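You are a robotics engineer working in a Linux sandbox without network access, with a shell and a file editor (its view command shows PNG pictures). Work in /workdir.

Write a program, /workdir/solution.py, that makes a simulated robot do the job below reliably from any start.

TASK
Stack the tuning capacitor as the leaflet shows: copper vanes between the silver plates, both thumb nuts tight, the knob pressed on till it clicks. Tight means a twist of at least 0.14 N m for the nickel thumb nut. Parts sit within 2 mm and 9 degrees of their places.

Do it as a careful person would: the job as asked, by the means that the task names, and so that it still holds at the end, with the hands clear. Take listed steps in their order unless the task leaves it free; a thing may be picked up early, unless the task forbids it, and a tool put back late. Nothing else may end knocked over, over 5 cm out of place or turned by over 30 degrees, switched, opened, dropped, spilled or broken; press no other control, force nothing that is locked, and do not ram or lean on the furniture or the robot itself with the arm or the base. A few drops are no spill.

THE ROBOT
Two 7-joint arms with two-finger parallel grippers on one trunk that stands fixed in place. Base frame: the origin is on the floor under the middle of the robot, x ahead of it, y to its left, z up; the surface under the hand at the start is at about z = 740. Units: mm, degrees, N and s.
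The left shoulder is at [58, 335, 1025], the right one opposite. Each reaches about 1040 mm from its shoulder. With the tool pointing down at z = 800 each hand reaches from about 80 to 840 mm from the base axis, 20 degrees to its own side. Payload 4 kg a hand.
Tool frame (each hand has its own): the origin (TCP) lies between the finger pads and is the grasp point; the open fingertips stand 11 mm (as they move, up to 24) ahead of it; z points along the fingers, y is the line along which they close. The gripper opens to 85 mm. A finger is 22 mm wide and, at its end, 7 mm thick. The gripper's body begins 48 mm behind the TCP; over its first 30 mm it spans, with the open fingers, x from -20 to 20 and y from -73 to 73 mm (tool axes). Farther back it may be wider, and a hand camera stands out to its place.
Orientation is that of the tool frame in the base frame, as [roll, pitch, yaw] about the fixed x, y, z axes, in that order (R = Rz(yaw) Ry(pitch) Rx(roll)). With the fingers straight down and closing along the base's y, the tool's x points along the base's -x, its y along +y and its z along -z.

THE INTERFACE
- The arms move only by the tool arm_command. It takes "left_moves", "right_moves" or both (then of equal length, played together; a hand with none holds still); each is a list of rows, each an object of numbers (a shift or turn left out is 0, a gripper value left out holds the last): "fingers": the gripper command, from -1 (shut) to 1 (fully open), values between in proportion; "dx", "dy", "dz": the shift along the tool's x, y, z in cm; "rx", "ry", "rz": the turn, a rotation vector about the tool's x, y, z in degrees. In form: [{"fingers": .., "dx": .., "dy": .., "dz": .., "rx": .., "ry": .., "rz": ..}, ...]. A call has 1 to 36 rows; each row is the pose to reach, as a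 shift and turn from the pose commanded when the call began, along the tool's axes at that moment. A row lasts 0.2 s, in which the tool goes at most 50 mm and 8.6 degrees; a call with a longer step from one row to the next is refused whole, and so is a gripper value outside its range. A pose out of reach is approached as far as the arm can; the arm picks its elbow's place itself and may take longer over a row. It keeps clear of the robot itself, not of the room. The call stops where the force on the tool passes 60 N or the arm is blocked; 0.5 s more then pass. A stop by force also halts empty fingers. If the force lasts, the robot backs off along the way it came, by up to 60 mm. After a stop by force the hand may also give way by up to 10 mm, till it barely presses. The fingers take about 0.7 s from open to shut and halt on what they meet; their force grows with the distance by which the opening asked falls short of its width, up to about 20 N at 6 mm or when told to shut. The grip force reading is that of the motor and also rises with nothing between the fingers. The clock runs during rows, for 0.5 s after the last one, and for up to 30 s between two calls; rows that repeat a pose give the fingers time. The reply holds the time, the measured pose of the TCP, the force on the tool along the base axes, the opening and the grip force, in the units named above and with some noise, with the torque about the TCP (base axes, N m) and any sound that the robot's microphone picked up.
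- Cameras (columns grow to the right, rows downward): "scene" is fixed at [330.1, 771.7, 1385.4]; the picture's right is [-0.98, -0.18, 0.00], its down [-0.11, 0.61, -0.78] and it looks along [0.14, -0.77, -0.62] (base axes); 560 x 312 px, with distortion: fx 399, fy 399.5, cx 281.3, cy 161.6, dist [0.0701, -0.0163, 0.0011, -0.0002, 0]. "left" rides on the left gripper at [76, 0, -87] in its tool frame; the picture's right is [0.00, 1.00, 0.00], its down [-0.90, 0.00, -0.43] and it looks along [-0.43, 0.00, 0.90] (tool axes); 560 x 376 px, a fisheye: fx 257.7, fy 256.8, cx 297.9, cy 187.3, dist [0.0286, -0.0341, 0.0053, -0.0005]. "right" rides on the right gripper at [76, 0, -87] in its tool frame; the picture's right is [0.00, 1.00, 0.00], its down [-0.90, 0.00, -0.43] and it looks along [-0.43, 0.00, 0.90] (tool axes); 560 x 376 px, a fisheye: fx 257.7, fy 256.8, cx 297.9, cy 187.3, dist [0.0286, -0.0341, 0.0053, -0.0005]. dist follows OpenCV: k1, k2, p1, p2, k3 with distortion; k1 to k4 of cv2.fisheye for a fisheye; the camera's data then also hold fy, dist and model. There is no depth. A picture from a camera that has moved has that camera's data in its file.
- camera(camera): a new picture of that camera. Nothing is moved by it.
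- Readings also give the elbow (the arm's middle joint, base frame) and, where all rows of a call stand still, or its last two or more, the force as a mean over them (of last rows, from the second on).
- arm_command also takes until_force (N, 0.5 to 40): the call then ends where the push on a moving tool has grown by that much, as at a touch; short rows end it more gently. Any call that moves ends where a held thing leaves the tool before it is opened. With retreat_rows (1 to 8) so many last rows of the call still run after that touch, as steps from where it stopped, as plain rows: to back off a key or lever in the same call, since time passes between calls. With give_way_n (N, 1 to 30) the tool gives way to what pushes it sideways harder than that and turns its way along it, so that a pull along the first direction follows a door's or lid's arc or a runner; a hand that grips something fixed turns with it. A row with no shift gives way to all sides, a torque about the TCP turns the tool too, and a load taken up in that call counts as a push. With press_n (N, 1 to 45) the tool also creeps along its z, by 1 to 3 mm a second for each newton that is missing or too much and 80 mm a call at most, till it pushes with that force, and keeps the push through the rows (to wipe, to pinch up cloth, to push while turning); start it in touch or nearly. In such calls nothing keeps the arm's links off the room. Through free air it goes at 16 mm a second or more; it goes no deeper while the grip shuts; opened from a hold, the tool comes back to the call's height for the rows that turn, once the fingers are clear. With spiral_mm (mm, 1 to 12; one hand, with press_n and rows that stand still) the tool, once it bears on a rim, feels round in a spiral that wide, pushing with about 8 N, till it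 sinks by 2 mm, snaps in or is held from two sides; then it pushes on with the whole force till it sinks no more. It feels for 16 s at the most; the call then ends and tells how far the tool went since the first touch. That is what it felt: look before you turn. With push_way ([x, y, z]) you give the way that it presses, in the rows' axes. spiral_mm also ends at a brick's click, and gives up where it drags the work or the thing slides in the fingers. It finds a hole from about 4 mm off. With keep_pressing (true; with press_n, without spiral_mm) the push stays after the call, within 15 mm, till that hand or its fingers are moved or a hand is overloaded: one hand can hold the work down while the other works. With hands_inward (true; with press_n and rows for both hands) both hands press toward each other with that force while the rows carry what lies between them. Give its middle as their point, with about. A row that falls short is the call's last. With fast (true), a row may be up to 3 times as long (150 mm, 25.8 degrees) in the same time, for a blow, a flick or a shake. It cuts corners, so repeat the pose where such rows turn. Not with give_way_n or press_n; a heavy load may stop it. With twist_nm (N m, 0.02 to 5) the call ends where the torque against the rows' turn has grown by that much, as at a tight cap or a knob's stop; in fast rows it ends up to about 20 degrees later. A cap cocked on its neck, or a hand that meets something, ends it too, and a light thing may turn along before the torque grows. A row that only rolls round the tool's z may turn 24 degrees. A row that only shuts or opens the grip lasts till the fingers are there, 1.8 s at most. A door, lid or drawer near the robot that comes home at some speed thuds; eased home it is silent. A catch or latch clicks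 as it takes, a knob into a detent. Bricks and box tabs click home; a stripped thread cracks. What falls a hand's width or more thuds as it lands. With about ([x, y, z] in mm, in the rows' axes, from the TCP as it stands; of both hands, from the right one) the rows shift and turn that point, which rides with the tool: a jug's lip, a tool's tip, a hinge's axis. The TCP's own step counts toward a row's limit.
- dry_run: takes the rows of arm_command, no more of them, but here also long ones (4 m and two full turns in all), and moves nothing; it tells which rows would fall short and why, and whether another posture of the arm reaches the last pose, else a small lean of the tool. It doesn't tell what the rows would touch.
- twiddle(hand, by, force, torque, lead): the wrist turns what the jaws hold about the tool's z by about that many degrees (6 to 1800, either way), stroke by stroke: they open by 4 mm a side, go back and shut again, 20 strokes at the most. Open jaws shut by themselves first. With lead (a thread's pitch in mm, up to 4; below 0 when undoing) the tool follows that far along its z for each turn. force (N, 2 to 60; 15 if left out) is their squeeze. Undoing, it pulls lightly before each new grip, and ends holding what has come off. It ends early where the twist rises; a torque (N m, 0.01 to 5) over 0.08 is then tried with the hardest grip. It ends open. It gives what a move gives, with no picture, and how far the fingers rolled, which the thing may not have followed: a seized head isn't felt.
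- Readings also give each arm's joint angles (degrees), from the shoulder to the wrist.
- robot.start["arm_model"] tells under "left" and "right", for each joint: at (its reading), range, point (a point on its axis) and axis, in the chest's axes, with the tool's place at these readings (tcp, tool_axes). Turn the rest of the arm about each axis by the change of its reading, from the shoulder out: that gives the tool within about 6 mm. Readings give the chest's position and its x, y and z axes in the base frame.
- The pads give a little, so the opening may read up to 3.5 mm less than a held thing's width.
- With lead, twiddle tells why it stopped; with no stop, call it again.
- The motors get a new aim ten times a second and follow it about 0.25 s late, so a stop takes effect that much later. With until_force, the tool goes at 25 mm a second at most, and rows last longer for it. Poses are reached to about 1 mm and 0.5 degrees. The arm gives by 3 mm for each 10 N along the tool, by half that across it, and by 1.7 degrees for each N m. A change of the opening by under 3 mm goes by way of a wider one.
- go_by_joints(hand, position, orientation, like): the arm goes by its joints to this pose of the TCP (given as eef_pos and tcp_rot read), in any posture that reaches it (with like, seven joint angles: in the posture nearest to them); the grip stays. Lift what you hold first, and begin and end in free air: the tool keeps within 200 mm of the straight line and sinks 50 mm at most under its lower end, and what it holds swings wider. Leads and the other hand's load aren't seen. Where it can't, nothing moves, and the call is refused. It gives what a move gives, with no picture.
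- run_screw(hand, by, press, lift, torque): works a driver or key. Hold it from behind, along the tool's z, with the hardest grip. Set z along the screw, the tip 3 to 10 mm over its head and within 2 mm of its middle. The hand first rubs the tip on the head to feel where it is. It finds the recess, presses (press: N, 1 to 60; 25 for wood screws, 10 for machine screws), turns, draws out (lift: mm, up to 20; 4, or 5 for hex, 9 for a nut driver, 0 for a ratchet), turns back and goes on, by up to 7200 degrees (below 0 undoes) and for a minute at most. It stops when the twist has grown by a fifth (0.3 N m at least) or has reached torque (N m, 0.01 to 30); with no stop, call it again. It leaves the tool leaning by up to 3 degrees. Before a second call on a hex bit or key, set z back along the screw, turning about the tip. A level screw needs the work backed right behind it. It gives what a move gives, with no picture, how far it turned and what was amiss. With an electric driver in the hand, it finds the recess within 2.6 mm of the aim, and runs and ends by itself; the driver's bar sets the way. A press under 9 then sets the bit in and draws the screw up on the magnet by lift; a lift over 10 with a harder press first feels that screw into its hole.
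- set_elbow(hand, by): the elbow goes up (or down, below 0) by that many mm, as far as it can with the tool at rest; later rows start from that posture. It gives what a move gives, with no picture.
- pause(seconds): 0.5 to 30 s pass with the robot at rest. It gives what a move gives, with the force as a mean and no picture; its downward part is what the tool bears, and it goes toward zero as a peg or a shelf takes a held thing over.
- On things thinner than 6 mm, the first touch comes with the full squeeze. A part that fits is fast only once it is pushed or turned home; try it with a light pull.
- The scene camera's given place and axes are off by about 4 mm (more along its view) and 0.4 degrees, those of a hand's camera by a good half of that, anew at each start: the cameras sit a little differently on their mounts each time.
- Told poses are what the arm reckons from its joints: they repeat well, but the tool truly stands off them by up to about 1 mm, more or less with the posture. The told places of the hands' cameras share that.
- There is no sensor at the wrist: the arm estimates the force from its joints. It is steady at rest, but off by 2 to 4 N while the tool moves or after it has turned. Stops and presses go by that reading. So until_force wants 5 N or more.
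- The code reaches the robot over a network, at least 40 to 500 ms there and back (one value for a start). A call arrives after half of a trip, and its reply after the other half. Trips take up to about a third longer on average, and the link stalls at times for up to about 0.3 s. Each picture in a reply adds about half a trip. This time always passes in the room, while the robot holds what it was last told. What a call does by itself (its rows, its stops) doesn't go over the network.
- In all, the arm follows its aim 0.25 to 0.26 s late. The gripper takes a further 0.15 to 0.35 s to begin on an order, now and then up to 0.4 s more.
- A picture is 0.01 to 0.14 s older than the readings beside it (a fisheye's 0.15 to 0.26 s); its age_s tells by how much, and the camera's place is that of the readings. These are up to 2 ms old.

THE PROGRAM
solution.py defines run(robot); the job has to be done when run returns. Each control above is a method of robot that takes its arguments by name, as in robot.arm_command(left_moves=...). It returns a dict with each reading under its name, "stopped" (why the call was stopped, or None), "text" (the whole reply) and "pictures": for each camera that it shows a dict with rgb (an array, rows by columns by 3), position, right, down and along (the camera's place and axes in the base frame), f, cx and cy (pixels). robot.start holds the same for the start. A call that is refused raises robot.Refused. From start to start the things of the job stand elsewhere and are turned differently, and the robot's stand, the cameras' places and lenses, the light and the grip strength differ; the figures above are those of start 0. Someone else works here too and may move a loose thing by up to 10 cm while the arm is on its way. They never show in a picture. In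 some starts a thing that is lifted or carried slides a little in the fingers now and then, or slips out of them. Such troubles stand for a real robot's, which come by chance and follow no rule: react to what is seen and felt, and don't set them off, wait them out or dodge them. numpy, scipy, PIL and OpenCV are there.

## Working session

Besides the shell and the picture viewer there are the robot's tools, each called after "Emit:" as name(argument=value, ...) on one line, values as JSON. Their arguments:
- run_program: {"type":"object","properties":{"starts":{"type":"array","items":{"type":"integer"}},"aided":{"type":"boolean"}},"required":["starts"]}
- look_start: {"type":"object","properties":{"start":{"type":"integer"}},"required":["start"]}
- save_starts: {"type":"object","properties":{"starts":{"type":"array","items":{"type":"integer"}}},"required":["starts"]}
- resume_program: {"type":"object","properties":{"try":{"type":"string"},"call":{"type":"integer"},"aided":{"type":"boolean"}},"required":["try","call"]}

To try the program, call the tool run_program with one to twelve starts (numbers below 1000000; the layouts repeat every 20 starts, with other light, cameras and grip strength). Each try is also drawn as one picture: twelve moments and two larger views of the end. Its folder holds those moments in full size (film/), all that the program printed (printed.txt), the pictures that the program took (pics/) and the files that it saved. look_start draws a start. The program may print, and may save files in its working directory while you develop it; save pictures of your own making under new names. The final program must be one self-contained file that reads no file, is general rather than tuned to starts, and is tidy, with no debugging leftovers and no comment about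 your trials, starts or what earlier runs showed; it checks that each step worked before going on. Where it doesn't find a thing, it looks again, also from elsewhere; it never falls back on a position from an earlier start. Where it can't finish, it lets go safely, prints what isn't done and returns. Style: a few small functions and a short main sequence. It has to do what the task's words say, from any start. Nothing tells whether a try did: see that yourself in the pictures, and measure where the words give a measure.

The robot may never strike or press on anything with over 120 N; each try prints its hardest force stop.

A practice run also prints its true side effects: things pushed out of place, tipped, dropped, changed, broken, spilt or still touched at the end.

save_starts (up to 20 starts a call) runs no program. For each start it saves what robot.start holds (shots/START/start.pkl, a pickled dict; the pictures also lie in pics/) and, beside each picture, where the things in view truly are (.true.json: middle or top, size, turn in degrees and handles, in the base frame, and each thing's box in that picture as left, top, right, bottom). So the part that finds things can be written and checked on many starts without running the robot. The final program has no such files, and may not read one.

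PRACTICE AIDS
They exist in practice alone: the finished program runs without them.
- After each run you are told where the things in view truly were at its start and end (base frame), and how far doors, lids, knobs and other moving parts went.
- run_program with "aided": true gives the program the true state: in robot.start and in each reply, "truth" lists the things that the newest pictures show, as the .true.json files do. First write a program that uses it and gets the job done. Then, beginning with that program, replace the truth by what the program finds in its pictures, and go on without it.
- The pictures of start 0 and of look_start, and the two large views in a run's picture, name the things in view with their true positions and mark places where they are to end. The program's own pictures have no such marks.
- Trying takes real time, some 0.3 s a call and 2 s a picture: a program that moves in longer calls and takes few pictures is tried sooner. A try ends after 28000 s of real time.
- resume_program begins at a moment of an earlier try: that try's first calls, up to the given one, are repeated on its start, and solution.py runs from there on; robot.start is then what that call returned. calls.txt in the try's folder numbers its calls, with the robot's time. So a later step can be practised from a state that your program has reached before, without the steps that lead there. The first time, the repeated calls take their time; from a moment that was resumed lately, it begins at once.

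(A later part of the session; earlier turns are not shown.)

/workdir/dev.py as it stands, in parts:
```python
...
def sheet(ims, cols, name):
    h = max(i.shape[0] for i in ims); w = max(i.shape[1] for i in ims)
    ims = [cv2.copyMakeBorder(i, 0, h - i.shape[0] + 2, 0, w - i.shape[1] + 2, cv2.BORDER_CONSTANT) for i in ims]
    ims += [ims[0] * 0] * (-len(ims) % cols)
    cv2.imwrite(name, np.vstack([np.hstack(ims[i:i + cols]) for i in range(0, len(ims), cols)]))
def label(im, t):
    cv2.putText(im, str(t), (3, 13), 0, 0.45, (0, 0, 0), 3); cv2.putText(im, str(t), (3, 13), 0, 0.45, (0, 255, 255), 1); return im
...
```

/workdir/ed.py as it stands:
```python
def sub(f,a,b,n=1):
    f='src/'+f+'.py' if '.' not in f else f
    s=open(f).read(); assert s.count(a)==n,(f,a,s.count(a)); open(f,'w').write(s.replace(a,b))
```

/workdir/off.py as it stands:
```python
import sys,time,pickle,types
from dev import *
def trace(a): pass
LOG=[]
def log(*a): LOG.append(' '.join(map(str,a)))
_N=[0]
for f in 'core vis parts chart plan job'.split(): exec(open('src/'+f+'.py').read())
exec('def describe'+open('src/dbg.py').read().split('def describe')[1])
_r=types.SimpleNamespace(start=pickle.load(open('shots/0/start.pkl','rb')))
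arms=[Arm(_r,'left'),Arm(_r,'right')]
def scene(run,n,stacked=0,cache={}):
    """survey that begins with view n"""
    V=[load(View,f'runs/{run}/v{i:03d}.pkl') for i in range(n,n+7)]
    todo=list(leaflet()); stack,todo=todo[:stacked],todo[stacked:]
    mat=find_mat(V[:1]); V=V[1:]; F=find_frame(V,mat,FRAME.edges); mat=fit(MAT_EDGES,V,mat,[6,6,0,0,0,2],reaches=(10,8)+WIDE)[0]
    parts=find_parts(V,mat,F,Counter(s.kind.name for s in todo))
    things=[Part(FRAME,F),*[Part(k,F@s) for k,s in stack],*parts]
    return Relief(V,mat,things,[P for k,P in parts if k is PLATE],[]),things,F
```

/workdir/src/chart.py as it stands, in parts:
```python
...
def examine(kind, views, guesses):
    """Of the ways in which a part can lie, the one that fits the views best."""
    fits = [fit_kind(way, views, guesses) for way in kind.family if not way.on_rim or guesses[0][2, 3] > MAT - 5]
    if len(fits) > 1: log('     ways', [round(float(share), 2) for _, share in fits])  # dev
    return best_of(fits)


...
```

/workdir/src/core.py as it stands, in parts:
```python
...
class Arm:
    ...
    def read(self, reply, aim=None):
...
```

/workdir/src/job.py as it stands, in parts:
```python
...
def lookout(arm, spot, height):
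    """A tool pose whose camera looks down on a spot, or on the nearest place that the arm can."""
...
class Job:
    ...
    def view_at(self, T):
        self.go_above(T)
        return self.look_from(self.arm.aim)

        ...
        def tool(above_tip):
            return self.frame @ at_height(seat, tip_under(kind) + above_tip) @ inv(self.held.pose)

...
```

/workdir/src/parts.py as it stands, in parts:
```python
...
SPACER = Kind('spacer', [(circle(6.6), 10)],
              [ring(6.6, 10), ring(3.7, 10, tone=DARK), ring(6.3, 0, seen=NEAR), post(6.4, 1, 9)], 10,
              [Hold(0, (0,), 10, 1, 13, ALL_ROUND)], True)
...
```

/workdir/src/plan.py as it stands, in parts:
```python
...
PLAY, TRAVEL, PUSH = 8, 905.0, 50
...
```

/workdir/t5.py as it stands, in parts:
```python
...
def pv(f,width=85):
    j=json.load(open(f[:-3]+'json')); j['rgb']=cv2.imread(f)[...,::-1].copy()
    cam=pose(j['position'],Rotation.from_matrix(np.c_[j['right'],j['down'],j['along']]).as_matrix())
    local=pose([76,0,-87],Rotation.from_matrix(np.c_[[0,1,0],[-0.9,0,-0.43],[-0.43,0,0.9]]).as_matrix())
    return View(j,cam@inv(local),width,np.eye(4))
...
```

```bash
cd /workdir && cat src/chart.py && cat t5.py && cat t6.py && cat t_same.py && ls tries 2>/dev/null | tail -3; ls
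```

```text
# ---------------------------------------------------------------- finding the things

class Chart:
    """A square of the bench as seen from straight above, blended from the views that look down on it most steeply."""

    def __init__(self, views, centre, half, z, cell=1.0, mat=None):
        self.cell, self.corner = cell, np.array(centre[:2], float) - half
        steps = np.arange(0, 2 * half + cell / 2, cell)
        self.places = self.corner + np.stack(np.meshgrid(steps, steps, indexing='ij'), -1)
        self.off_mat = np.zeros(self.places.shape[:2]) if mat is None else beyond(MAT_OUTLINE, mat, self.places)
        self.points = points = np.dstack([self.places, z - (MAT - TABLE) * (self.off_mat > 1)])
        total, colour = 1e-12, 0
        for view in views:
            pixels = view.project(points)
            sight = view.camera[:3, 3] - points
            weight = view.clear(pixels) * (sight[..., 2] / np.linalg.norm(sight, axis=2)) ** 16
            total, colour = total + weight, colour + weight[..., None] * view.sample(pixels)
        self.seen = total > 1e-6
        self.rgb = np.maximum(colour / total[..., None], 0)
        self.blue = (self.rgb[..., 2] - self.rgb[..., 0]) / (self.rgb.sum(2) + 30)

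    def index(self, places):
        cells = np.round((np.asarray(places)[..., :2] - self.corner) / self.cell).astype(int)
        return tuple(np.moveaxis(np.clip(cells, 0, len(self.places) - 1), -1, 0))

    def grain(self, image):
        """For each cell the direction in which an image changes, as a complex number of twice that angle."""
        gx, gy = np.gradient(np.atleast_3d(cv2.GaussianBlur(image, (0, 0), 0.9)), axis=(0, 1))
        grain = np.sum((gx + 1j * gy) ** 2, 2)
        return grain / (np.abs(grain) + 0.0016) * self.seen

    def lumps(self, radius, blue):
        """How much each cell looks like the middle of a lone thing of that radius that is less blue than given."""
        warm = np.clip((blue - self.blue) / 0.15, 0, 1)
        inner, outer = (cv2.GaussianBlur(warm, (0, 0), share * radius / self.cell) for share in (0.53, 1.36))
        return inner - outer

    def search(self, edges, yaws, apart, bonus=0, image=None):
        """The poses at which the chart's edges run like the given ones, best first, each with its score."""
        edges, grain = edges[np.abs(edges[:, 5]) < 0.7], self.grain(np.log(self.rgb + 40) if image is None else image)
        n = int(np.linalg.norm(edges[:, :2], axis=1).max() / self.cell) + 3
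        score, best = np.zeros(grain.shape), np.zeros(grain.shape)
        for yaw in yaws:
            R, kernel = turn('z', yaw)[:2, :2], np.zeros((2 * n + 1, 2 * n + 1), complex)
            cells = np.round(edges[:, :2] @ R.T / self.cell).astype(int) + n
            np.add.at(kernel, tuple(cells.T), -(edges[:, 3:5] @ R.T @ [1, 1j]) ** 2 / len(edges))
            here = sum(cv2.filter2D(np.float32(f(grain)), -1, np.float32(f(kernel))) for f in (np.real, np.imag))
            score, best = np.maximum(score, here), np.where(here > score, yaw, best)
        score += bonus
        while score.max() > 0.4:
            cell = np.unravel_index(score.argmax(), score.shape)
            yield pose(self.points[cell], turn('z', best[cell])), score[cell]
            score[np.linalg.norm(self.places - self.places[cell], axis=2) < apart] = 0


def beyond(outline, T, places):
    """How far places lie outside a convex outline that stands at a pose (below 0: inside)."""
    corners = carry(T, np.c_[outline, np.zeros(len(outline))])[:, :2]
    sides = np.roll(corners, -1, 0) - corners
    normals = sides[:, ::-1] * (1, -1) / np.linalg.norm(sides, axis=1)[:, None]
    return np.max(places[..., :2] @ normals.T - np.sum(corners * normals, 1), -1)


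def nearest(views, T, count=3):
    """The views that show a place from closest by."""
    shown = [view for view in views if view.clear(view.project(T[None, :3, 3]))[0]]
    return sorted(shown, key=lambda view: np.linalg.norm(view.camera[:3, 3] - T[:3, 3]))[:count]


def along_sight(view, T, z):
    """The pose at another height that shows at the same place in a view."""
    sight = T[:3, 3] - view.camera[:3, 3]
    return pose(sight * (z - T[2, 3]) / sight[2]) @ T


def spread(kind, shift, rise=0.0, tilt=0.0):
    return [shift, shift, rise, tilt, tilt, 0 if kind.round else shift]


def best_of(fits):
    return max(fits, key=lambda fitted: fitted[1], default=(None, 0.0))


def upright(view, P):
    """Whether a spacer shows its bore from above, as a spot less red than the brass round it."""
    rings = np.array([np.c_[circle(radius, n=12), np.full(12, SPACER.level)] for radius in (1.5, 5.2)])
    bore, face = view.sample(view.project(carry(P, rings)))[..., 0]
    return bore.mean() < 0.8 * np.median(face)


def colours_at(views, points):
    """The colours that the views show at some points."""
    pixels = [view.project(points[None]) for view in views]
    return np.vstack([view.sample(at)[view.clear(at)] for view, at in zip(views, pixels)])


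def glare(views, kind, P):
    """The share of a part's edges that is lost in pure white."""
    colours = colours_at(views, carry(P, kind.edges[:, :3]))
    return np.sum(colours.min(1) > 247) / (len(colours) + 1)


def hides_brass(views, P):
    """Whether a plate at a pose hides the brass round both rods; white on white, its own edges may not show."""
    colours = colours_at(views, carry(P, [(x, y, 0) for side in (45, -45) for x, y in circle(5.2, (0, side))]))
    return len(colours) > 30 and np.mean(colours[:, 2] < 0.8 * colours[:, 0]) < 0.3


def lying_spacer(view, T, gleam=True):
    """A spacer on its side, told by its brass colour and the gleam along its back: its pose, and how well it fits."""
    patch, middle = Chart([view], T[:2, 3], 20, T[2, 3] + 9, 0.5), T[:2, 3]
    brass = patch.blue < min(np.percentile(patch.blue, 40) - 0.1, -0.06)
    for _ in range(6):
        distance = np.linalg.norm(patch.places - middle, axis=2)
        if not brass[distance < 9].any():
            return T, 0.0
        middle = patch.places[brass & (distance < 9)].mean(0)
    light, back = patch.rgb.mean(2), distance < 3.5
    gx, gy = np.gradient(light)
    across = np.sum((gx + 1j * gy)[back] ** 2)
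    shiny = light[back].std() > 0.11 * light[back].mean() and abs(across) > 0.25 * np.sum((gx ** 2 + gy ** 2)[back])
    share = brass[distance < 5.5].mean() - 2 * brass[(distance > 9.5) & (distance < 13)].mean()
    log('     brassy', round(light[back].std() / light[back].mean(), 2), round(abs(across) / np.sum((gx ** 2 + gy ** 2)[back] + 1e-9), 2), round(share, 2))  # dev
    return pose([*middle, T[2, 3]], turn('z', np.degrees(np.angle(across)) / 2 + 90)), share * (shiny or not gleam)


def fit_kind(kind, views, guesses):
    """Fit a part from the best of some guesses, level or else askew: (part, share of its edges that are there)."""
    if kind.on_rim:
        rough = [fit(kind.edges, views, turned(guesses[-1], yaw), [5, 5, 0, 0, 0, 15], reaches=(10, 8, 6, 4, 2))
                 for yaw in range(0, 360, 30)]
        guesses = [T for T, _ in sorted(rough, key=lambda fitted: -fitted[1])[:3]]
    if kind is TOP and guesses[0][2, 3] < MAT + 0.1:
        guesses = [*guesses, guesses[0] @ ON_BUSH]
    P, share = best_of(fit(kind.edges, views, T, spread(kind, 4), reaches=WIDE) for T in guesses)
    if kind is SPACER and not (share > 0.62 and upright(views[0], P)):
        kind, (P, share) = LYING, best_of(lying_spacer(views[0], T) for T in guesses)
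    elif kind.radius > 30:
        askew, better = fit(kind.edges, views, P, spread(kind, 4, 8, 10), reaches=WIDE)
        floats = carry(askew, kind.hull)[:, 2].min() > (RAIL if tilt_of(askew) > 5 else P[2, 3]) + 1
        sunk = askew[2, 3] < min(P[2, 3], MAT) - 3
        if better > share + 0.1 and not sunk:
            P, share = P if floats else askew, better - 0.02 - 0.004 * tilt_of(askew)
    return Part(kind, P), share


def examine(kind, views, guesses):
    """Of the ways in which a part can lie, the one that fits the views best."""
    fits = [fit_kind(way, views, guesses) for way in kind.family if not way.on_rim or guesses[0][2, 3] > MAT - 5]
    if len(fits) > 1: log('     ways', [round(float(share), 2) for _, share in fits])  # dev
    return best_of(fits)


def confirm(part, views):
    """A part's exact pose from the views so far, and how well the last of them shows it there."""
    kind, P = part
    if kind is LYING:
        Q, share = lying_spacer(views[-1], P, gleam=False)
        return pose(Q[:3, 3], P[:3, :3]), share
    P = fit(kind.edges, views, P, spread(kind, 3, 0.5))[0]
    return P, fit(kind.edges, views[-1:], P, spread(kind, 0.3))[1]


def find_mat(views):
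    chart = Chart(views, (550, 50), 600, MAT, 4)
    return next(chart.search(MAT_EDGES, range(-90, 90, 2), 30, image=2 * chart.blue), [None])[0]


def find_frame(views, mat, edges):
    chart = Chart(views, mat[:2, 3], 360, MAT + FRAME.level, 2)
    guesses = chart.search(FRAME.edges[FRAME.edges[:, 2] < 30], range(0, 180, 3), 40)
    guesses = islice((at_height(T, MAT) for T, _ in guesses if beyond(MAT_OUTLINE, mat, T[:3, 3]) < 50), 4)
    F, share = best_of(fit(edges, nearest(views, T, 2), turned(T, yaw), [5, 5, 3, 0, 0, 3], reaches=(10, 8) + WIDE)
                       for T in guesses for yaw in (0, 180))
    log('frame', F is not None and twist(F), round(share, 2))  # dev
    return at_height(F, MAT) if share > 0.4 else None


def candidates(kind, views, mat):
    """The places on and round the mat that look like a part, best first, each with its score."""
    height = MAT + kind.level + 9 * (kind in (PLATE, TOP))
    chart = Chart(views, mat[:2, 3], 380, height, 1 if kind.radius < 15 else 2, mat)
    bonus = chart.lumps(kind.radius, -0.06) if kind is SPACER else 0
    if kind.on_rim:
        bonus = chart.lumps(0.8 * kind.radius, np.median(chart.blue[chart.off_mat < 0]) - 0.03) - (chart.off_mat > 0)
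    yaws = [0] if kind.round else range(0, 360, 4)
    return islice(chart.search(kind.edges, yaws, max(10, 0.9 * kind.radius), bonus), 60)


def find_parts(views, mat, frame, wanted):
    """The loose parts on and round the mat, up to the wanted number of each name."""
    parts = []
    for kind in (way for kind in (PLATE, TOP, VANE, KNOB, NUT, SPACER) for way in kind.family):
        namesakes = [P for k, P in parts if k.name == kind.name]
        for T, score in candidates(kind, views, mat) if len(namesakes) < wanted[kind.name] else ():
            off, near = beyond(MAT_OUTLINE, mat, T[:3, 3]), nearest(views, T)
            taken = kind.radius < 30 and any(beyond(k.outline, P, T[:3, 3]) < 2 for k, P in [(FRAME, frame), *parts])
            if off > 100 or not near or taken or beyond(FRAME.outline, frame, T[:3, 3]) < -25:
                continue
            on_rails, on_mat, on_table = (raised(along_sight(near[0], T, z + kind.level), -kind.level)
                                          for z in (RAIL, MAT, TABLE))
            off = beyond(MAT_OUTLINE, mat, (on_mat[:3, 3] + on_table[:3, 3]) / 2)
            guesses = [on_table] if off > 2.5 else [on_mat, on_rails] if kind in (PLATE, TOP, VANE) else [on_mat]
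            part, share = examine(kind, near, guesses)
            log('  found', kind.name, kind.family.index(kind), part.kind.family.index(part.kind), part.kind is LYING, twist(part.pose), round(score, 2), round(share, 2))  # dev
            plain = share > 0.55 and share + score > 1.38 or share > 0.64 and off < 0 and kind is not SPACER
            if plain and all(np.linalg.norm((part.pose - P)[:2, 3]) > 8 for P in namesakes):
                parts.append(part)
                namesakes.append(part.pose)
            if len(namesakes) == wanted[kind.name]:
                break
    return parts
exec(open('off.py').read())
import glob,json,os
np.set_printoptions(precision=2,suppress=True)
def pics(d): return sorted((f for f in glob.glob(f'runs/{d}/pics/*_left.png')+glob.glob(f'runs/{d}/pics/*_right.png')),key=lambda f:int(os.path.basename(f).split('_')[0]))
def pv(f,width=85):
    j=json.load(open(f[:-3]+'json')); j['rgb']=cv2.imread(f)[...,::-1].copy()
    cam=pose(j['position'],Rotation.from_matrix(np.c_[j['right'],j['down'],j['along']]).as_matrix())
    local=pose([76,0,-87],Rotation.from_matrix(np.c_[[0,1,0],[-0.9,0,-0.43],[-0.43,0,0.9]]).as_matrix())
    return View(j,cam@inv(local),width,np.eye(4))
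if __name__=='__main__':
    A=pics('043_start122'); B=pics('043_start125'); print(len(A),len(B))
    for f in A[-27:]:
        v=pv(f); LOG.clear(); p,s=examine(SPACER,[v],[pose([235,320,740])]); 
        c=v.project(np.array([[235,320,746.]]))
        if v.clear(c)[0]: print(os.path.basename(f)[:4],v.camera[:3,3].round(),c[0].round(),p.kind.tip,twist(p.pose)[[0,1,5]],round(s,2),LOG[-1:] )
    ims=[label(bgr(pv(f).rgb),os.path.basename(f)) for f in A[-2:]+B[-6:-2]]
    sheet(ims,3,'v/s.png')
exec(open('t5.py').read().split("if __name__")[0])
B=pics('043_start125'); print([os.path.basename(f)[:4] for f in B[-16:]])
V=[pv(f) for f in B[-7:]]
print([v.camera[:3,3].round() for v in V])
mat=find_mat(V[:1]); V=V[1:]; steps=list(leaflet()); F=find_frame(V,mat,FRAME.edges); mat=fit(MAT_EDGES,V,mat,[6,6,0,0,0,2],reaches=(10,8)+WIDE)[0]
LOG.clear(); parts=find_parts(V,mat,F,Counter(['thumb nut','knob']))
print(twist(mat),twist(F)); print(*[l[:110] for l in LOG if 'found' in l][-6:],sep='\n')
for k,P in parts: print(k.name,k.family.index(k),twist(P))
P=[P for k,P in parts if k.name=='thumb nut'][0]
ims=[]
for v in nearest(V,P,4)+nearest([pv(f) for f in B[-84:-77]],P,2):
    c=v.project(P[None,:3,3])[0]; z=3; h=60
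    ims.append(cv2.warpAffine(bgr(v.rgb),np.array([[z,0,-(c[0]-h)*z],[0,z,-(c[1]-h)*z]]),(2*h*z,2*h*z),flags=cv2.INTER_CUBIC))
sheet(ims,3,'v/s.png')
pickle.dump((mat,F,[(k.name,k.family.index(k),P) for k,P in parts]),open('/tmp/s125.pkl','wb'))
import sys,re
src=open('off.py').read().replace("'src/'+f","sys.argv[1]+'/'+f")
exec(src)
for run,n in (('037_start94',1),('037_start82',1)):
    R,things,F=scene(run,n)
    h=0
    seats={}
    for k,s in leaflet(): seats.setdefault(k.name,s)
    for part in things[1:]:
        R.stand([t for t in things if t is not part],part.pose)
        p,final=plan_for(arms,R,part,F@seats[part.kind.name])
        print(part.kind.name,part.pose[:3,3].round(3),round(p.cost,4),final)
    P=at_height(things[1].pose,MAT)@pose([0,100,0]); way=way_to_edge(arms,R,P); p=plan_slide(arms,R,way); print(round(p.cost,5),p.grip.round(3).ravel())
base0.py
build.py
cams.pkl
dbg.py
dev.py
ed.py
exp.py
expb.py
final_043.py
kin0.py
lg.py
lib0.py
off.py
old
old2
old3
old4
old5
old6
old7
old8
pics
reach.py
run2.py
run3.py
run4.py
runs
s1.py
s2.py
s3.py
s4.py
sc.pkl
scenes.py
shapefit.py
shots
sm.py
solution.py
src
start0
t1.py
t10.py
t11.py
t12.py
t13.py
t14.py
t15.py
t16.py
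t17.py
t18.py
t19.py
t2.py
t20.py
t21.py
t22.py
t23.py
t24.py
t25.py
t3.py
t30.py
t31.py
t32.py
t33.py
t34.py
t4.py
t40.py
t41.py
t42.py
t43.py
t44.py
t45.py
t46.py
t47.py
t5.py
t6.py
t7.py
t8.py
t9.py
t_ly.py
t_same.py
tops.pkl
v
vs.pkl
x1.py
x2.py
x3.py
x4.pkl
x_c1.py
x_drop.py
x_flat.py
x_lying.py
x_odd.py
x_turn.py
x_vh.py
```

```bash
cd /workdir && cat src/parts.py src/vis.py
```

```text
# ---------------------------------------------------------------- the kit (x runs from the shaft to the rods)

TABLE, MAT, RAIL = 740.0, 751.0, 760.4
RODS, SHAFT, ROD_TOP, SHAFT_TOP, BASE_TOP = [(15, 45), (15, -45)], (-13, 0), 100.5, 103.0, 21.3
ALL_ROUND = range(0, 360, 15)

Hold = namedtuple('Hold', 'x ys top deepest width headings')
Part = namedtuple('Part', 'kind pose')


def mirrored(half):
    return np.array([(x, -y) for x, y in half[::-1]] + half, float)


class Kind:
    """A kind of part: its body as (outline, height) pairs, its edges, the height of the plainest ones, and its holds.

    A part that lies wrongly is a kind of its own; tip is the tool's lean at which it is let go to right it.
    """

    def __init__(self, name, solids, edges, level, holds=(), round_=False, tip=0):
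        self.name, self.solids, self.edges, self.level = name, solids, np.vstack(edges), level
        self.holds, self.round, self.tip, self.family, self.on_rim = holds, round_, tip, [self], False
        self.outline = solids[0][0]
        self.hull = np.array([(*corner, z) for outline, top in solids for corner in outline for z in (0, top)])
        self.radius = np.linalg.norm(self.outline, axis=1).max()

    def add_toppled(self, angle, edges, level, holds, tip):
        """Add a way to lie after a fall, turned over by an angle; the edges are given as on the upright part."""
        T = pose(axes=turn('yz', [angle, 180])) @ pose(-self.hull[:, 2].max() / 2 * UP)
        T = raised(T, -carry(T, self.hull)[:, 2].min())
        hull, edges, R = carry(T, self.hull), np.vstack(edges), T[:3, :3].T
        edges = np.c_[carry(T, edges[:, :3]), edges[:, 3:6] @ R, -edges[:, 6:9], edges[:, 9:12] @ R, edges[:, 12]]
        solid = hull[ConvexHull(hull[:, :2]).vertices, :2], hull[:, 2].max()
        kind = Kind(self.name, [solid], [edges], level, holds, self.round and angle == 180, tip)
        kind.hull, kind.family, kind.on_rim = hull, self.family, angle < 135
        self.family.append(kind)
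        return kind


MAT_OUTLINE = box(164.7, 280)
MAT_EDGES = rim(MAT_OUTLINE, 0, BLUE, pitch=6, trim=4)
COLLARS = [(RODS[0], 6.9, 31.8), (RODS[1], 6.9, 31.8), (SHAFT, 9.4, 37.8)]
COLLAR_EDGES = np.vstack([edges for c, r, z in COLLARS for edges in (
    ring(r, z + 0.7, c, WARM, FAR), ring(r, BASE_TOP, c, WARM, NEAR), post(r, 22, 31, c, WARM))])
FRAME = Kind('frame', [(box(53, 72), BASE_TOP), *[(circle(r, c), z) for c, r, z in COLLARS],
                       *[(circle(3, c), ROD_TOP) for c in RODS], (circle(3.5, SHAFT), SHAFT_TOP)],
             [rim(box(45.3, 64.3), 17.6, LIGHT, FAR, bulge=3.6, trim=3),
              rim(box(48.7, 67.6), 14.8, LIGHT, NEAR, trim=4),
              *[ring(2, ROD_TOP, c) for c in RODS], ring(2, SHAFT_TOP, SHAFT),
              *[post(3, 87.5, 98.5, c) for c in (*RODS, SHAFT)]], 15)

PLATE_OUTLINE = mirrored([(20.1, 36.1), (6.2, 53.1), (-16, 53.1)])
PLATE = Kind('silver plate', [(PLATE_OUTLINE, 1.5)],
             [rim(PLATE_OUTLINE, 1.5, trim=1), ring(3.1, 1.5, (0, 45)), ring(3.1, 1.5, (0, -45))], 1.5,
             [Hold(2, (0, 4, -4, 8, -8, 14, -14, 23, -23, 26, -26), 1.5, -6.5, 36, (90, -90))])

VANE_OUTLINE = np.vstack([circle(42.1, n=25, start=-90, end=90), [(-9.1, 8), (-9.1, -8)]])
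VANE = Kind('copper vane', [(VANE_OUTLINE, 1.8), (circle(9.5), 11.5)],
            [rim(VANE_OUTLINE, 1.8, pitch=2.5), ring(9.5, 11.9), rim(box(3.1, 3.1), 11.9, DARK, pitch=1, trim=0.7)],
            1.8, [Hold(0, (0,), 11.9, 3, 19, ALL_ROUND)])

TOP_OUTLINE = mirrored([(10.1, 54.9), (-13.8, 54.9), (-40.8, 13)])
TOP = Kind('top plate', [(TOP_OUTLINE, 6), (circle(8.1, (-28, 0)), 13)],
           [rim(TOP_OUTLINE, 6, seen=FAR, trim=1), rim(TOP_OUTLINE, 0, seen=NEAR, trim=1), ring(3.4, 6, (0, 45)),
            ring(3.4, 6, (0, -45)), ring(8.1, 13, (-28, 0), WARM), ring(3.2, 13, (-28, 0), DARK)], 6,
           [Hold(-15.4, (0, 6, -6, 12, -12), 6, -6.5, 51, (90, -90)), Hold(-28, (0,), 13, 6.8, 16.2, ALL_ROUND)])
ON_BUSH = pose([0, 0, 1.3], turn('y', 7.6))

SPACER = Kind('spacer', [(circle(6.6), 10)],
              [ring(6.6, 10), ring(3.7, 10, tone=DARK), ring(6.3, 0, seen=NEAR), post(6.4, 1, 9)], 10,
              [Hold(0, (0,), 10, 1, 13, ALL_ROUND)], True)
LYING = Kind('spacer', [(box(5.2, 6.6), 13)], [rim(box(5, 6.5), 9)], 9,
             [Hold(0, (0,), 6.5, 1, 13, (0, 180)), Hold(0, (0,), 11, 1, 11, (90, -90)),
              Hold(0, (0,), 4.5, 1, 14, range(0, 360, 5))], tip=56)
NUT = Kind('thumb nut', [(circle(11.5), 13.5)],
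           [ring(10.95, 13.5), ring(3.03, 13.5, tone=DARK), ring(10.7, 0, seen=NEAR)], 13.5,
           [Hold(0, (0,), 13.5, 2.5, 22, ALL_ROUND)], True)
KNOB = Kind('knob', [(circle(21), 2.5), (circle(15), 18.5)], [ring(20.9, 0.3, tone=DARK), ring(14.7, 17.8)], 8,
            [Hold(0, (0,), 18, 6, 30, ALL_ROUND)], True)

VANE_BACK = [rim(VANE_OUTLINE, 0, pitch=2.5), rim(box(3.1, 3.1), 0, DARK, pitch=1, trim=0.7)]
SLANTING = VANE.add_toppled(163, VANE_BACK, 9, [
    Hold(x, (y * side,), top, 0.6, 52.5, (across * side - 90, across * side + 90))
    for side in (1, -1) for x, y, top, across in ((9.7, 14.8, 3.4, 30), (15, 4.1, 3, 15))], 75)
VANE.add_toppled(180, VANE_BACK, 11, [Hold(16.3, (0,), 11, 1, 51.5, (90, -90))], 75)
TOP.add_toppled(167, [rim(TOP_OUTLINE, 0, seen=FAR, trim=1), rim(TOP_OUTLINE, 6, seen=NEAR, trim=1),
                      ring(3.4, 0, (0, 45)), ring(3.4, 0, (0, -45)),
                      ring(8.1, -4, (-28, 0), WARM), ring(3.7, -3.5, (-28, 0), DARK)], 10,
                [Hold(-14, (0,), 5.8, 0.6, 51, (90, -90))], 75)
NUT.add_toppled(180, [ring(10.95, 4), ring(7, 0), ring(3.2, 0.5, tone=DARK)], 10,
                [Hold(0, (0,), 9.5, 0.6, 22, ALL_ROUND)], 55)
NUT.add_toppled(90, [ring(10.95, 13.5, seen=NEAR), ring(10.95, 4, seen=NEAR), post(10.95, 4.5, 13.5),
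                     ring(7, 0, seen=NEAR), ring(10.95, 13.5, seen=ABOVE), ring(3.1, 13.5, seen=ABOVE),
                     ring(3.1, 0, seen=BELOW)], 17,
                [Hold(-2, (0,), 11, 2, 22, (0,))], 45)
KNOB.add_toppled(180, [ring(20.9, 0), ring(3.2, 0)], 18, [Hold(0, (0,), 17, 8, 42, ALL_ROUND)], 55)
KNOB.add_toppled(110, [ring(20.9, 0.3), ring(14.9, 18, seen=NEAR), post(14.9, 10, 18)], 20,
                 [Hold(8, (0,), 19, 9, 42, (0,))], 55)


def leaflet():
    """The parts in the leaflet's order, each with its seat on the frame."""
    for layer in range(4):
        z = 31.8 + 11.5 * layer
        yield Part(PLATE, pose([15, 0, z]))
        yield from (Part(SPACER, pose([*rod, z + 1.5])) for rod in RODS)
        yield Part(VANE, pose([*SHAFT, z + 6])) if layer < 3 else Part(TOP, pose([15, 0, z + 11.5]))
    yield from (Part(NUT, pose([*rod, 83.8])) for rod in RODS)
    yield Part(KNOB, pose([*SHAFT, 92.3]))


# ---------------------------------------------------------------- edge models and their fit to pictures

ANY, LIGHT, DARK = (0, 0, 0), (0.58, 0.58, 0.58), (-0.58, -0.58, -0.58)
WARM, BLUE = (0.6, 0.2, -0.77), (-0.77, 0, 0.64)
ALWAYS, NEAR, FAR, ABOVE, BELOW = (0, 0), (1, 0), (-1, 0), (0, 1), (0, -1)
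WIDE, NARROW = (6, 5, 4, 3, 2, 1.5), (3, 2, 1.5, 1.5)


def rim(corners, z, tone=ANY, seen=ALWAYS, bulge=0.0, pitch=2.0, trim=0.0):
    """Edge samples along a level, anticlockwise outline: point, tangent, tone, side seen from, bulge."""
    rows = []
    for a, b in zip(np.array(corners, float), np.roll(corners, -1, 0)):
        length = np.linalg.norm(b - a)
        n, t = max(1, round((length - 2 * trim) / pitch)), (b - a) / length
        side = (seen[0] * t[1], -seen[0] * t[0], seen[1])
        points = [a + t * (trim + (length - 2 * trim) * (i + 0.5) / n) for i in range(n)]
        rows += [[*point, z, *t, 0, *tone, *side, bulge] for point in points]
    return np.array(rows)


def circle(radius, centre=(0, 0), n=None, start=0, end=360):
    a = np.radians(np.linspace(start, end, n or max(16, int(radius * 4)), endpoint=end - start < 360))
    return np.array(centre) + radius * np.c_[np.cos(a), np.sin(a)]


def ring(radius, z, centre=(0, 0), tone=ANY, seen=ALWAYS):
    n = max(16, int(radius * 4))
    return rim(circle(radius / np.cos(np.pi / n), centre, n), z, tone, seen)


def post(radius, low, high, centre=(0, 0), tone=ANY):
    """Edge samples along both flanks of an upright cylinder."""
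    heights = np.arange(low + 0.75, high, 1.5)
    return np.array([[*centre, z, 0, 0, way, *tone, 0, 0, 0, radius] for z in heights for way in (1, -1)])


def box(x, y, centre=(0, 0)):
    return np.array([(x, -y), (x, y), (-x, y), (-x, -y)]) + centre


def find_edges(view, model, T, reach):
    """For each visible sample the nearest strong edge across it: (samples, normals, edge pixels, contrast)."""
    points, tangents = carry(T, model[:, :3]), model[:, 3:6] @ T[:3, :3].T
    sight = view.camera[:3, 3] - points
    distance = np.linalg.norm(sight, axis=1)
    facing = np.sum(model[:, 9:12] @ T[:3, :3].T * sight, 1) >= 0
    pixels = view.project(points)
    along = view.project(points + 0.1 * tangents) - pixels
    length = np.linalg.norm(along, axis=1) + 1e-9
    along /= length[:, None]
    normal = np.c_[-along[:, 1], along[:, 0]]
    sideways = np.cross(tangents, sight)
    sideways /= np.linalg.norm(sideways, axis=1)[:, None] + 1e-9
    points = points + model[:, 12:] * sideways
    pixels = view.project(points)
    ok = view.clear(pixels) & facing & (length * distance > 0.02 * view.lens['f'])
    if not ok.any():
        return np.zeros((0, 3)), np.zeros((0, 2)), np.zeros((0, 2)), np.zeros(0)
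    points, pixels, along, normal, tone = points[ok], pixels[ok], along[ok], normal[ok], model[ok, 6:9]
    steps = np.arange(-reach - 1.0, reach + 1.01, 0.5)
    line = pixels[:, None] + steps[:, None] * normal[:, None]
    profile = sum(view.sample(line + s * along[:, None]) for s in (-0.8, 0, 0.8)) / 3
    slope = profile[:, :-2] - profile[:, 2:]
    strength = np.where(tone.any(1)[:, None], np.sum(slope * tone[:, None], 2), np.linalg.norm(slope, axis=2))
    before, here, after = strength[:, :-2], strength[:, 1:-1], strength[:, 2:]
    score = np.where((here >= before) & (here > after), here, 0) * np.exp(-0.7 * (steps[2:-2] / reach) ** 2)
    i, best = np.arange(len(score)), score.argmax(1)
    before, here, after = before[i, best], here[i, best], after[i, best]
    offset = steps[2:-2][best] + 0.25 * (after - before) / np.maximum(2 * here - before - after, 1e-3)
    contrast = np.where(score[i, best] > 0, here, 0)
    return carry(inv(T), points), normal, pixels + np.clip(offset, -reach, reach)[:, None] * normal, contrast


def fit(model, views, T, spread, held=False, about=np.eye(4), mount_spread=None, reaches=NARROW):
    """Refine a thing's pose on the edges in the views; a held thing's pose is relative to the tool.

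    spread: how far the pose may be off (mm, degrees) along and round the axes of about, a pose on the thing.
    Returns the pose, the share of its edges that are there and, with mount_spread, the camera's offset.
    """
    prior = np.maximum(np.r_[spread, np.zeros(6) if mount_spread is None else mount_spread], 1e-4)
    free, x = np.flatnonzero(prior > 1e-3), np.zeros(12)
    cameras = [view.camera for view in views]
    if not views:
        return T, 0.0

    def moved(x):
        return T @ about @ nudge(x[:6]) @ inv(about)

    def placed(view, x):
        return view.tool @ moved(x) if held else moved(x)

    def misfit(x, edges):
        return np.concatenate([
            np.sum(normal * (view.project(carry(placed(view, x), points), camera @ nudge(x[6:])) - found), 1)
            for view, camera, (points, normal, found, _) in zip(views, cameras, edges)])

    for reach in reaches:
        for view, camera in zip(views, cameras):
            view.camera = camera @ nudge(x[6:])
        edges = [find_edges(view, model, placed(view, x), reach) for view in views]
        contrast = np.concatenate([e[3] for e in edges])
        if len(contrast) < 8:
            return T, 0.0
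        trust = np.clip((contrast - 4) / 16, 0, 1)
        r = misfit(x, edges)
        J = np.array([misfit(x + 0.01 * np.eye(12)[k], edges) - r for k in free]).T / 0.01
        step = np.zeros(len(free))
        for _ in range(6):
            w = trust / (1 + ((r + J @ step) / (0.35 * reach)) ** 2) ** 2
            step = -np.linalg.solve(J.T @ (J * w[:, None]) + np.diag(prior[free] ** -2),
                                    J.T @ (w * r) + x[free] / prior[free] ** 2)
        x[free] += step
    share = float(np.mean((np.abs(r + J @ step) < 0.9) * np.clip((contrast - 4) / 6, 0, 1)))
    for view, camera in zip(views, cameras):
        view.camera = camera @ nudge(x[6:])
    return moved(x), share
```

```bash
cd /workdir && python - <<'E'
from ed import sub
sub('job',"""            seen, share = examine(SPACER, [self.view_at(lookout(self.arm, guesses[-1][:2, 3], TRAVEL))], guesses)
""","""            again = examine(SPACER, [self.view_at(lookout(self.arm, guesses[-1][:2, 3], TRAVEL))], guesses)
            seen, share = again if again[1] > 0.4 else (seen, share)
""")
E
ls runs/043_start125 runs/043_start125/film; cat runs/043_start125/printed.txt; tail -3 runs/043_start125/calls.txt; tail -2 runs/043_start122/calls.txt; ls runs | tail -14
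```

```text
runs/043_start125:
calls.txt
film
film.png
pics
printed.txt
solution.py

runs/043_start125/film:
00_0s.png
01_63s.png
02_119s.png
03_200s.png
04_320s.png
05_494s.png
06_676s.png
07_924s.png
08_1138s.png
09_1425s.png
10_1672s.png
11_2011s.png
Step 18: the thumb nut slipped out of the fingers
Step 18: the thumb nut lay too close to something and was pushed clear
Step 18: the thumb nut lay too close to something and was pushed clear
Step 18: the thumb nut lay too close to something and was pushed clear
Step 18: the thumb nut lay too close to something and was pushed clear
Step 18: the thumb nut lay too close to something and was pushed clear
Step 18: the thumb nut lay too close to something and was pushed clear
Step 18: the thumb nut lay too close to something and was pushed clear
Step 18: the thumb nut lay too close to something and was pushed clear
Step 18: the thumb nut lay too close to something and was pushed clear
Step 18: the thumb nut lay too close to something and was pushed clear
Step 18: the thumb nut lay too close to something and was pushed clear
Not done: thumb nut, knob
1098 2006.2 s arm_command
1099 2010.3 s go_by_joints
1100 2011.4 s go_by_joints
952 1541.0 s go_by_joints
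953 1541.8 s go_by_joints
042_start118
042_start211
043_start122
043_start124
043_start125
043_start127
043_start128
043_start129
043_start131
043_start132
043_start134
043_start137
043_start138
043_start139
```

View /workdir/runs/043_start125/film.png

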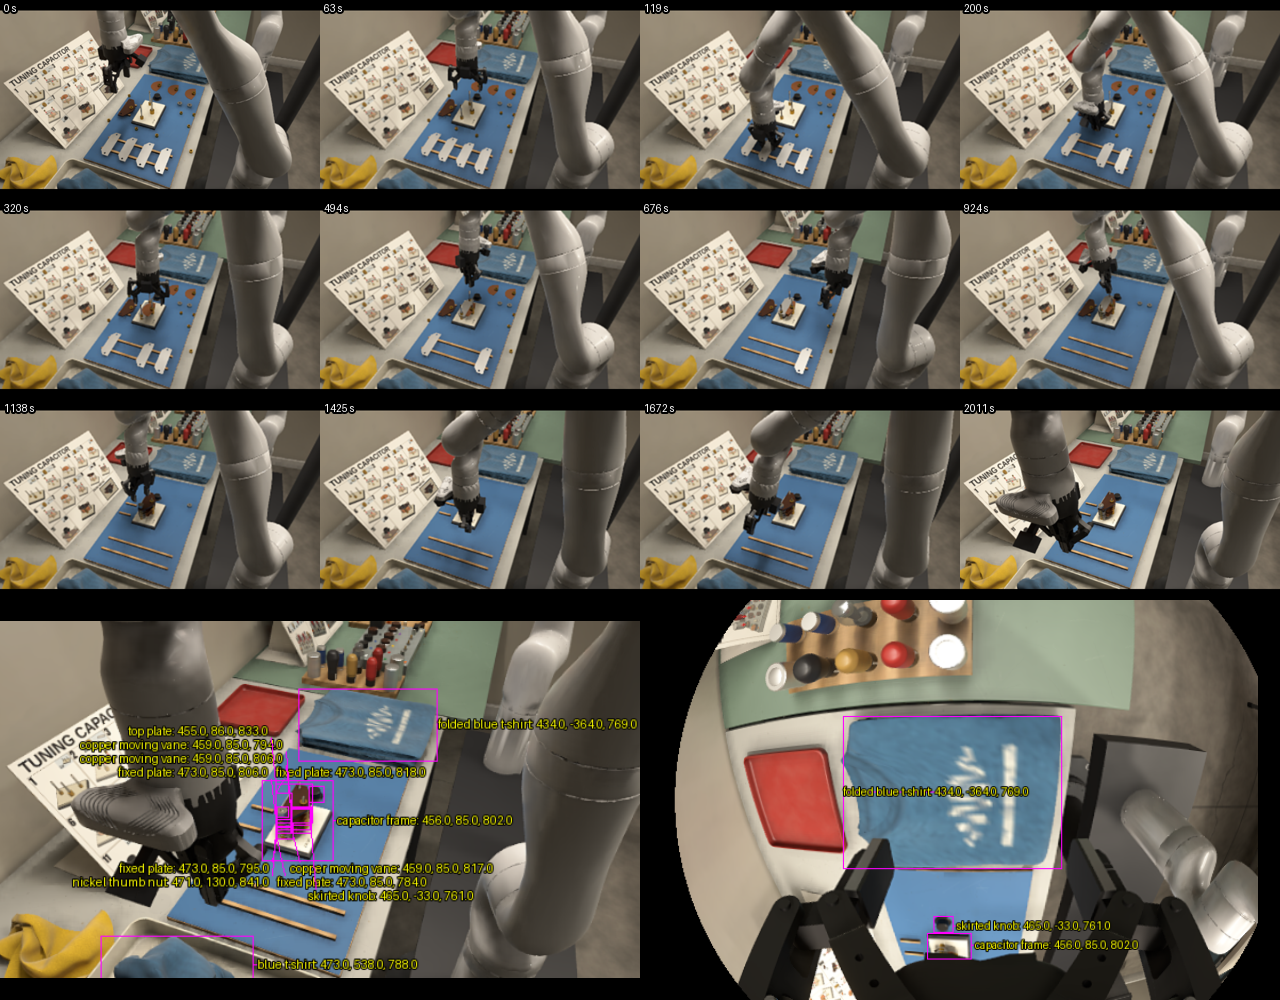

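```bash
cd /workdir && grep -n "camera\|twiddle\|go_by" runs/043_start125/calls.txt | awk '$2>1230 && $2<1480' | head -80; ls runs/043_start125/pics | grep png | tail -120 | tr '\n' ' '
```

```text
719:719 1248.2 s twiddle
723:723 1256.7 s go_by_joints
726:726 1259.6 s camera
728:728 1261.3 s camera
748:748 1282.5 s camera
750:750 1284.3 s camera
752:752 1288.4 s go_by_joints
754:754 1289.7 s camera
755:755 1290.7 s go_by_joints
759:759 1298.5 s camera
763:763 1303.2 s camera
767:767 1310.0 s go_by_joints
769:769 1311.3 s camera
770:770 1314.5 s go_by_joints
772:772 1315.8 s camera
773:773 1319.1 s go_by_joints
775:775 1320.4 s camera
776:776 1322.5 s go_by_joints
778:778 1323.9 s camera
779:779 1326.1 s go_by_joints
781:781 1327.4 s camera
782:782 1329.4 s go_by_joints
784:784 1330.8 s camera
785:785 1333.4 s go_by_joints
787:787 1334.7 s camera
788:788 1353.0 s go_by_joints
796:796 1371.5 s go_by_joints
798:798 1372.8 s camera
799:799 1377.2 s go_by_joints
801:801 1378.6 s camera
802:802 1381.2 s go_by_joints
804:804 1382.5 s camera
805:805 1384.8 s go_by_joints
807:807 1386.1 s camera
808:808 1388.1 s go_by_joints
810:810 1389.5 s camera
811:811 1391.7 s go_by_joints
813:813 1393.1 s camera
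814:814 1395.3 s go_by_joints
816:816 1396.6 s camera
817:817 1411.1 s go_by_joints
825:825 1428.9 s go_by_joints
827:827 1430.2 s camera
828:828 1434.0 s go_by_joints
830:830 1435.4 s camera
831:831 1439.0 s go_by_joints
833:833 1440.3 s camera
834:834 1442.4 s go_by_joints
836:836 1443.7 s camera
837:837 1445.9 s go_by_joints
839:839 1447.2 s camera
840:840 1449.1 s go_by_joints
842:842 1450.4 s camera
843:843 1452.9 s go_by_joints
845:845 1454.2 s camera
846:846 1462.8 s go_by_joints
848:848 1464.1 s camera
849:849 1469.4 s go_by_joints
851:851 1470.7 s camera
852:852 1476.0 s go_by_joints
854:854 1477.3 s camera
417_left.png 419_left.png 423_left.png 429_left.png 433_left.png 438_left.png 440_left.png 449_left.png 451_left.png 456_left.png 461_left.png 465_left.png 470_left.png 472_left.png 486_left.png 488_left.png 492_left.png 497_left.png 501_left.png 506_left.png 508_left.png 518_left.png 520_left.png 524_left.png 529_left.png 533_left.png 545_left.png 550_left.png 554_left.png 559_left.png 561_left.png 572_left.png 575_left.png 579_left.png 584_left.png 588_left.png 593_left.png 595_left.png 603_left.png 605_left.png 615_left.png 617_left.png 621_left.png 626_left.png 630_left.png 635_left.png 637_left.png 647_left.png 649_left.png 653_left.png 658_left.png 662_left.png 667_left.png 669_left.png 678_left.png 680_left.png 685_left.png 690_left.png 694_left.png 699_left.png 701_left.png 719_left.png 721_left.png 737_left.png 739_left.png 752_left.png 754_left.png 766_left.png 768_left.png 783_left.png 785_left.png 806_left.png 808_left.png 812_left.png 817_left.png 821_left.png 827_left.png 830_left.png 833_left.png 836_left.png 839_left.png 842_left.png 845_left.png 857_left.png 860_left.png 863_left.png 866_left.png 869_left.png 872_left.png 875_left.png 887_left.png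 890_left.png 893_left.png 896_left.png 899_left.png 902_left.png 905_left.png 908_left.png 911_left.png 914_left.png 917_left.png 919_left.png 931_left.png 934_left.png 937_left.png 940_left.png 943_left.png 946_left.png 949_left.png 961_left.png 964_left.png 967_left.png 970_left.png 973_left.png 976_left.png 979_left.png 990_left.png 993_left.png 996_left.png 999_left.png 
```

```bash
cd /workdir && python - <<'E'
exec(open('t5.py').read().split("if __name__")[0])
d='runs/043_start125/pics/'
ims=[label(bgr(pv(d+f'{n}_left.png').rgb),str(n)) for n in (812,821,827,830,833,836,839,842,845)]
sheet(ims,3,'v/s.png')
for n in (812,817,821): print(n, pv(d+f'{n}_left.png').tool[:3,3].round())
E
sed -n 755,770p runs/043_start125/calls.txt
```

```text
812 [306. -28. 907.]
817 [306. -28. 805.]
821 [306. -28. 779.]
755 1290.7 s go_by_joints
756 1292.3 s arm_command
757 1297.2 s arm_command
758 1298.3 s arm_command
759 1298.5 s camera
760 1299.7 s arm_command
761 1301.7 s arm_command
762 1303.1 s arm_command
763 1303.2 s camera
764 1304.3 s arm_command
765 1305.7 s arm_command
766 1307.5 s arm_command
767 1310.0 s go_by_joints
768 1311.2 s arm_command
769 1311.3 s camera
770 1314.5 s go_by_joints
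```

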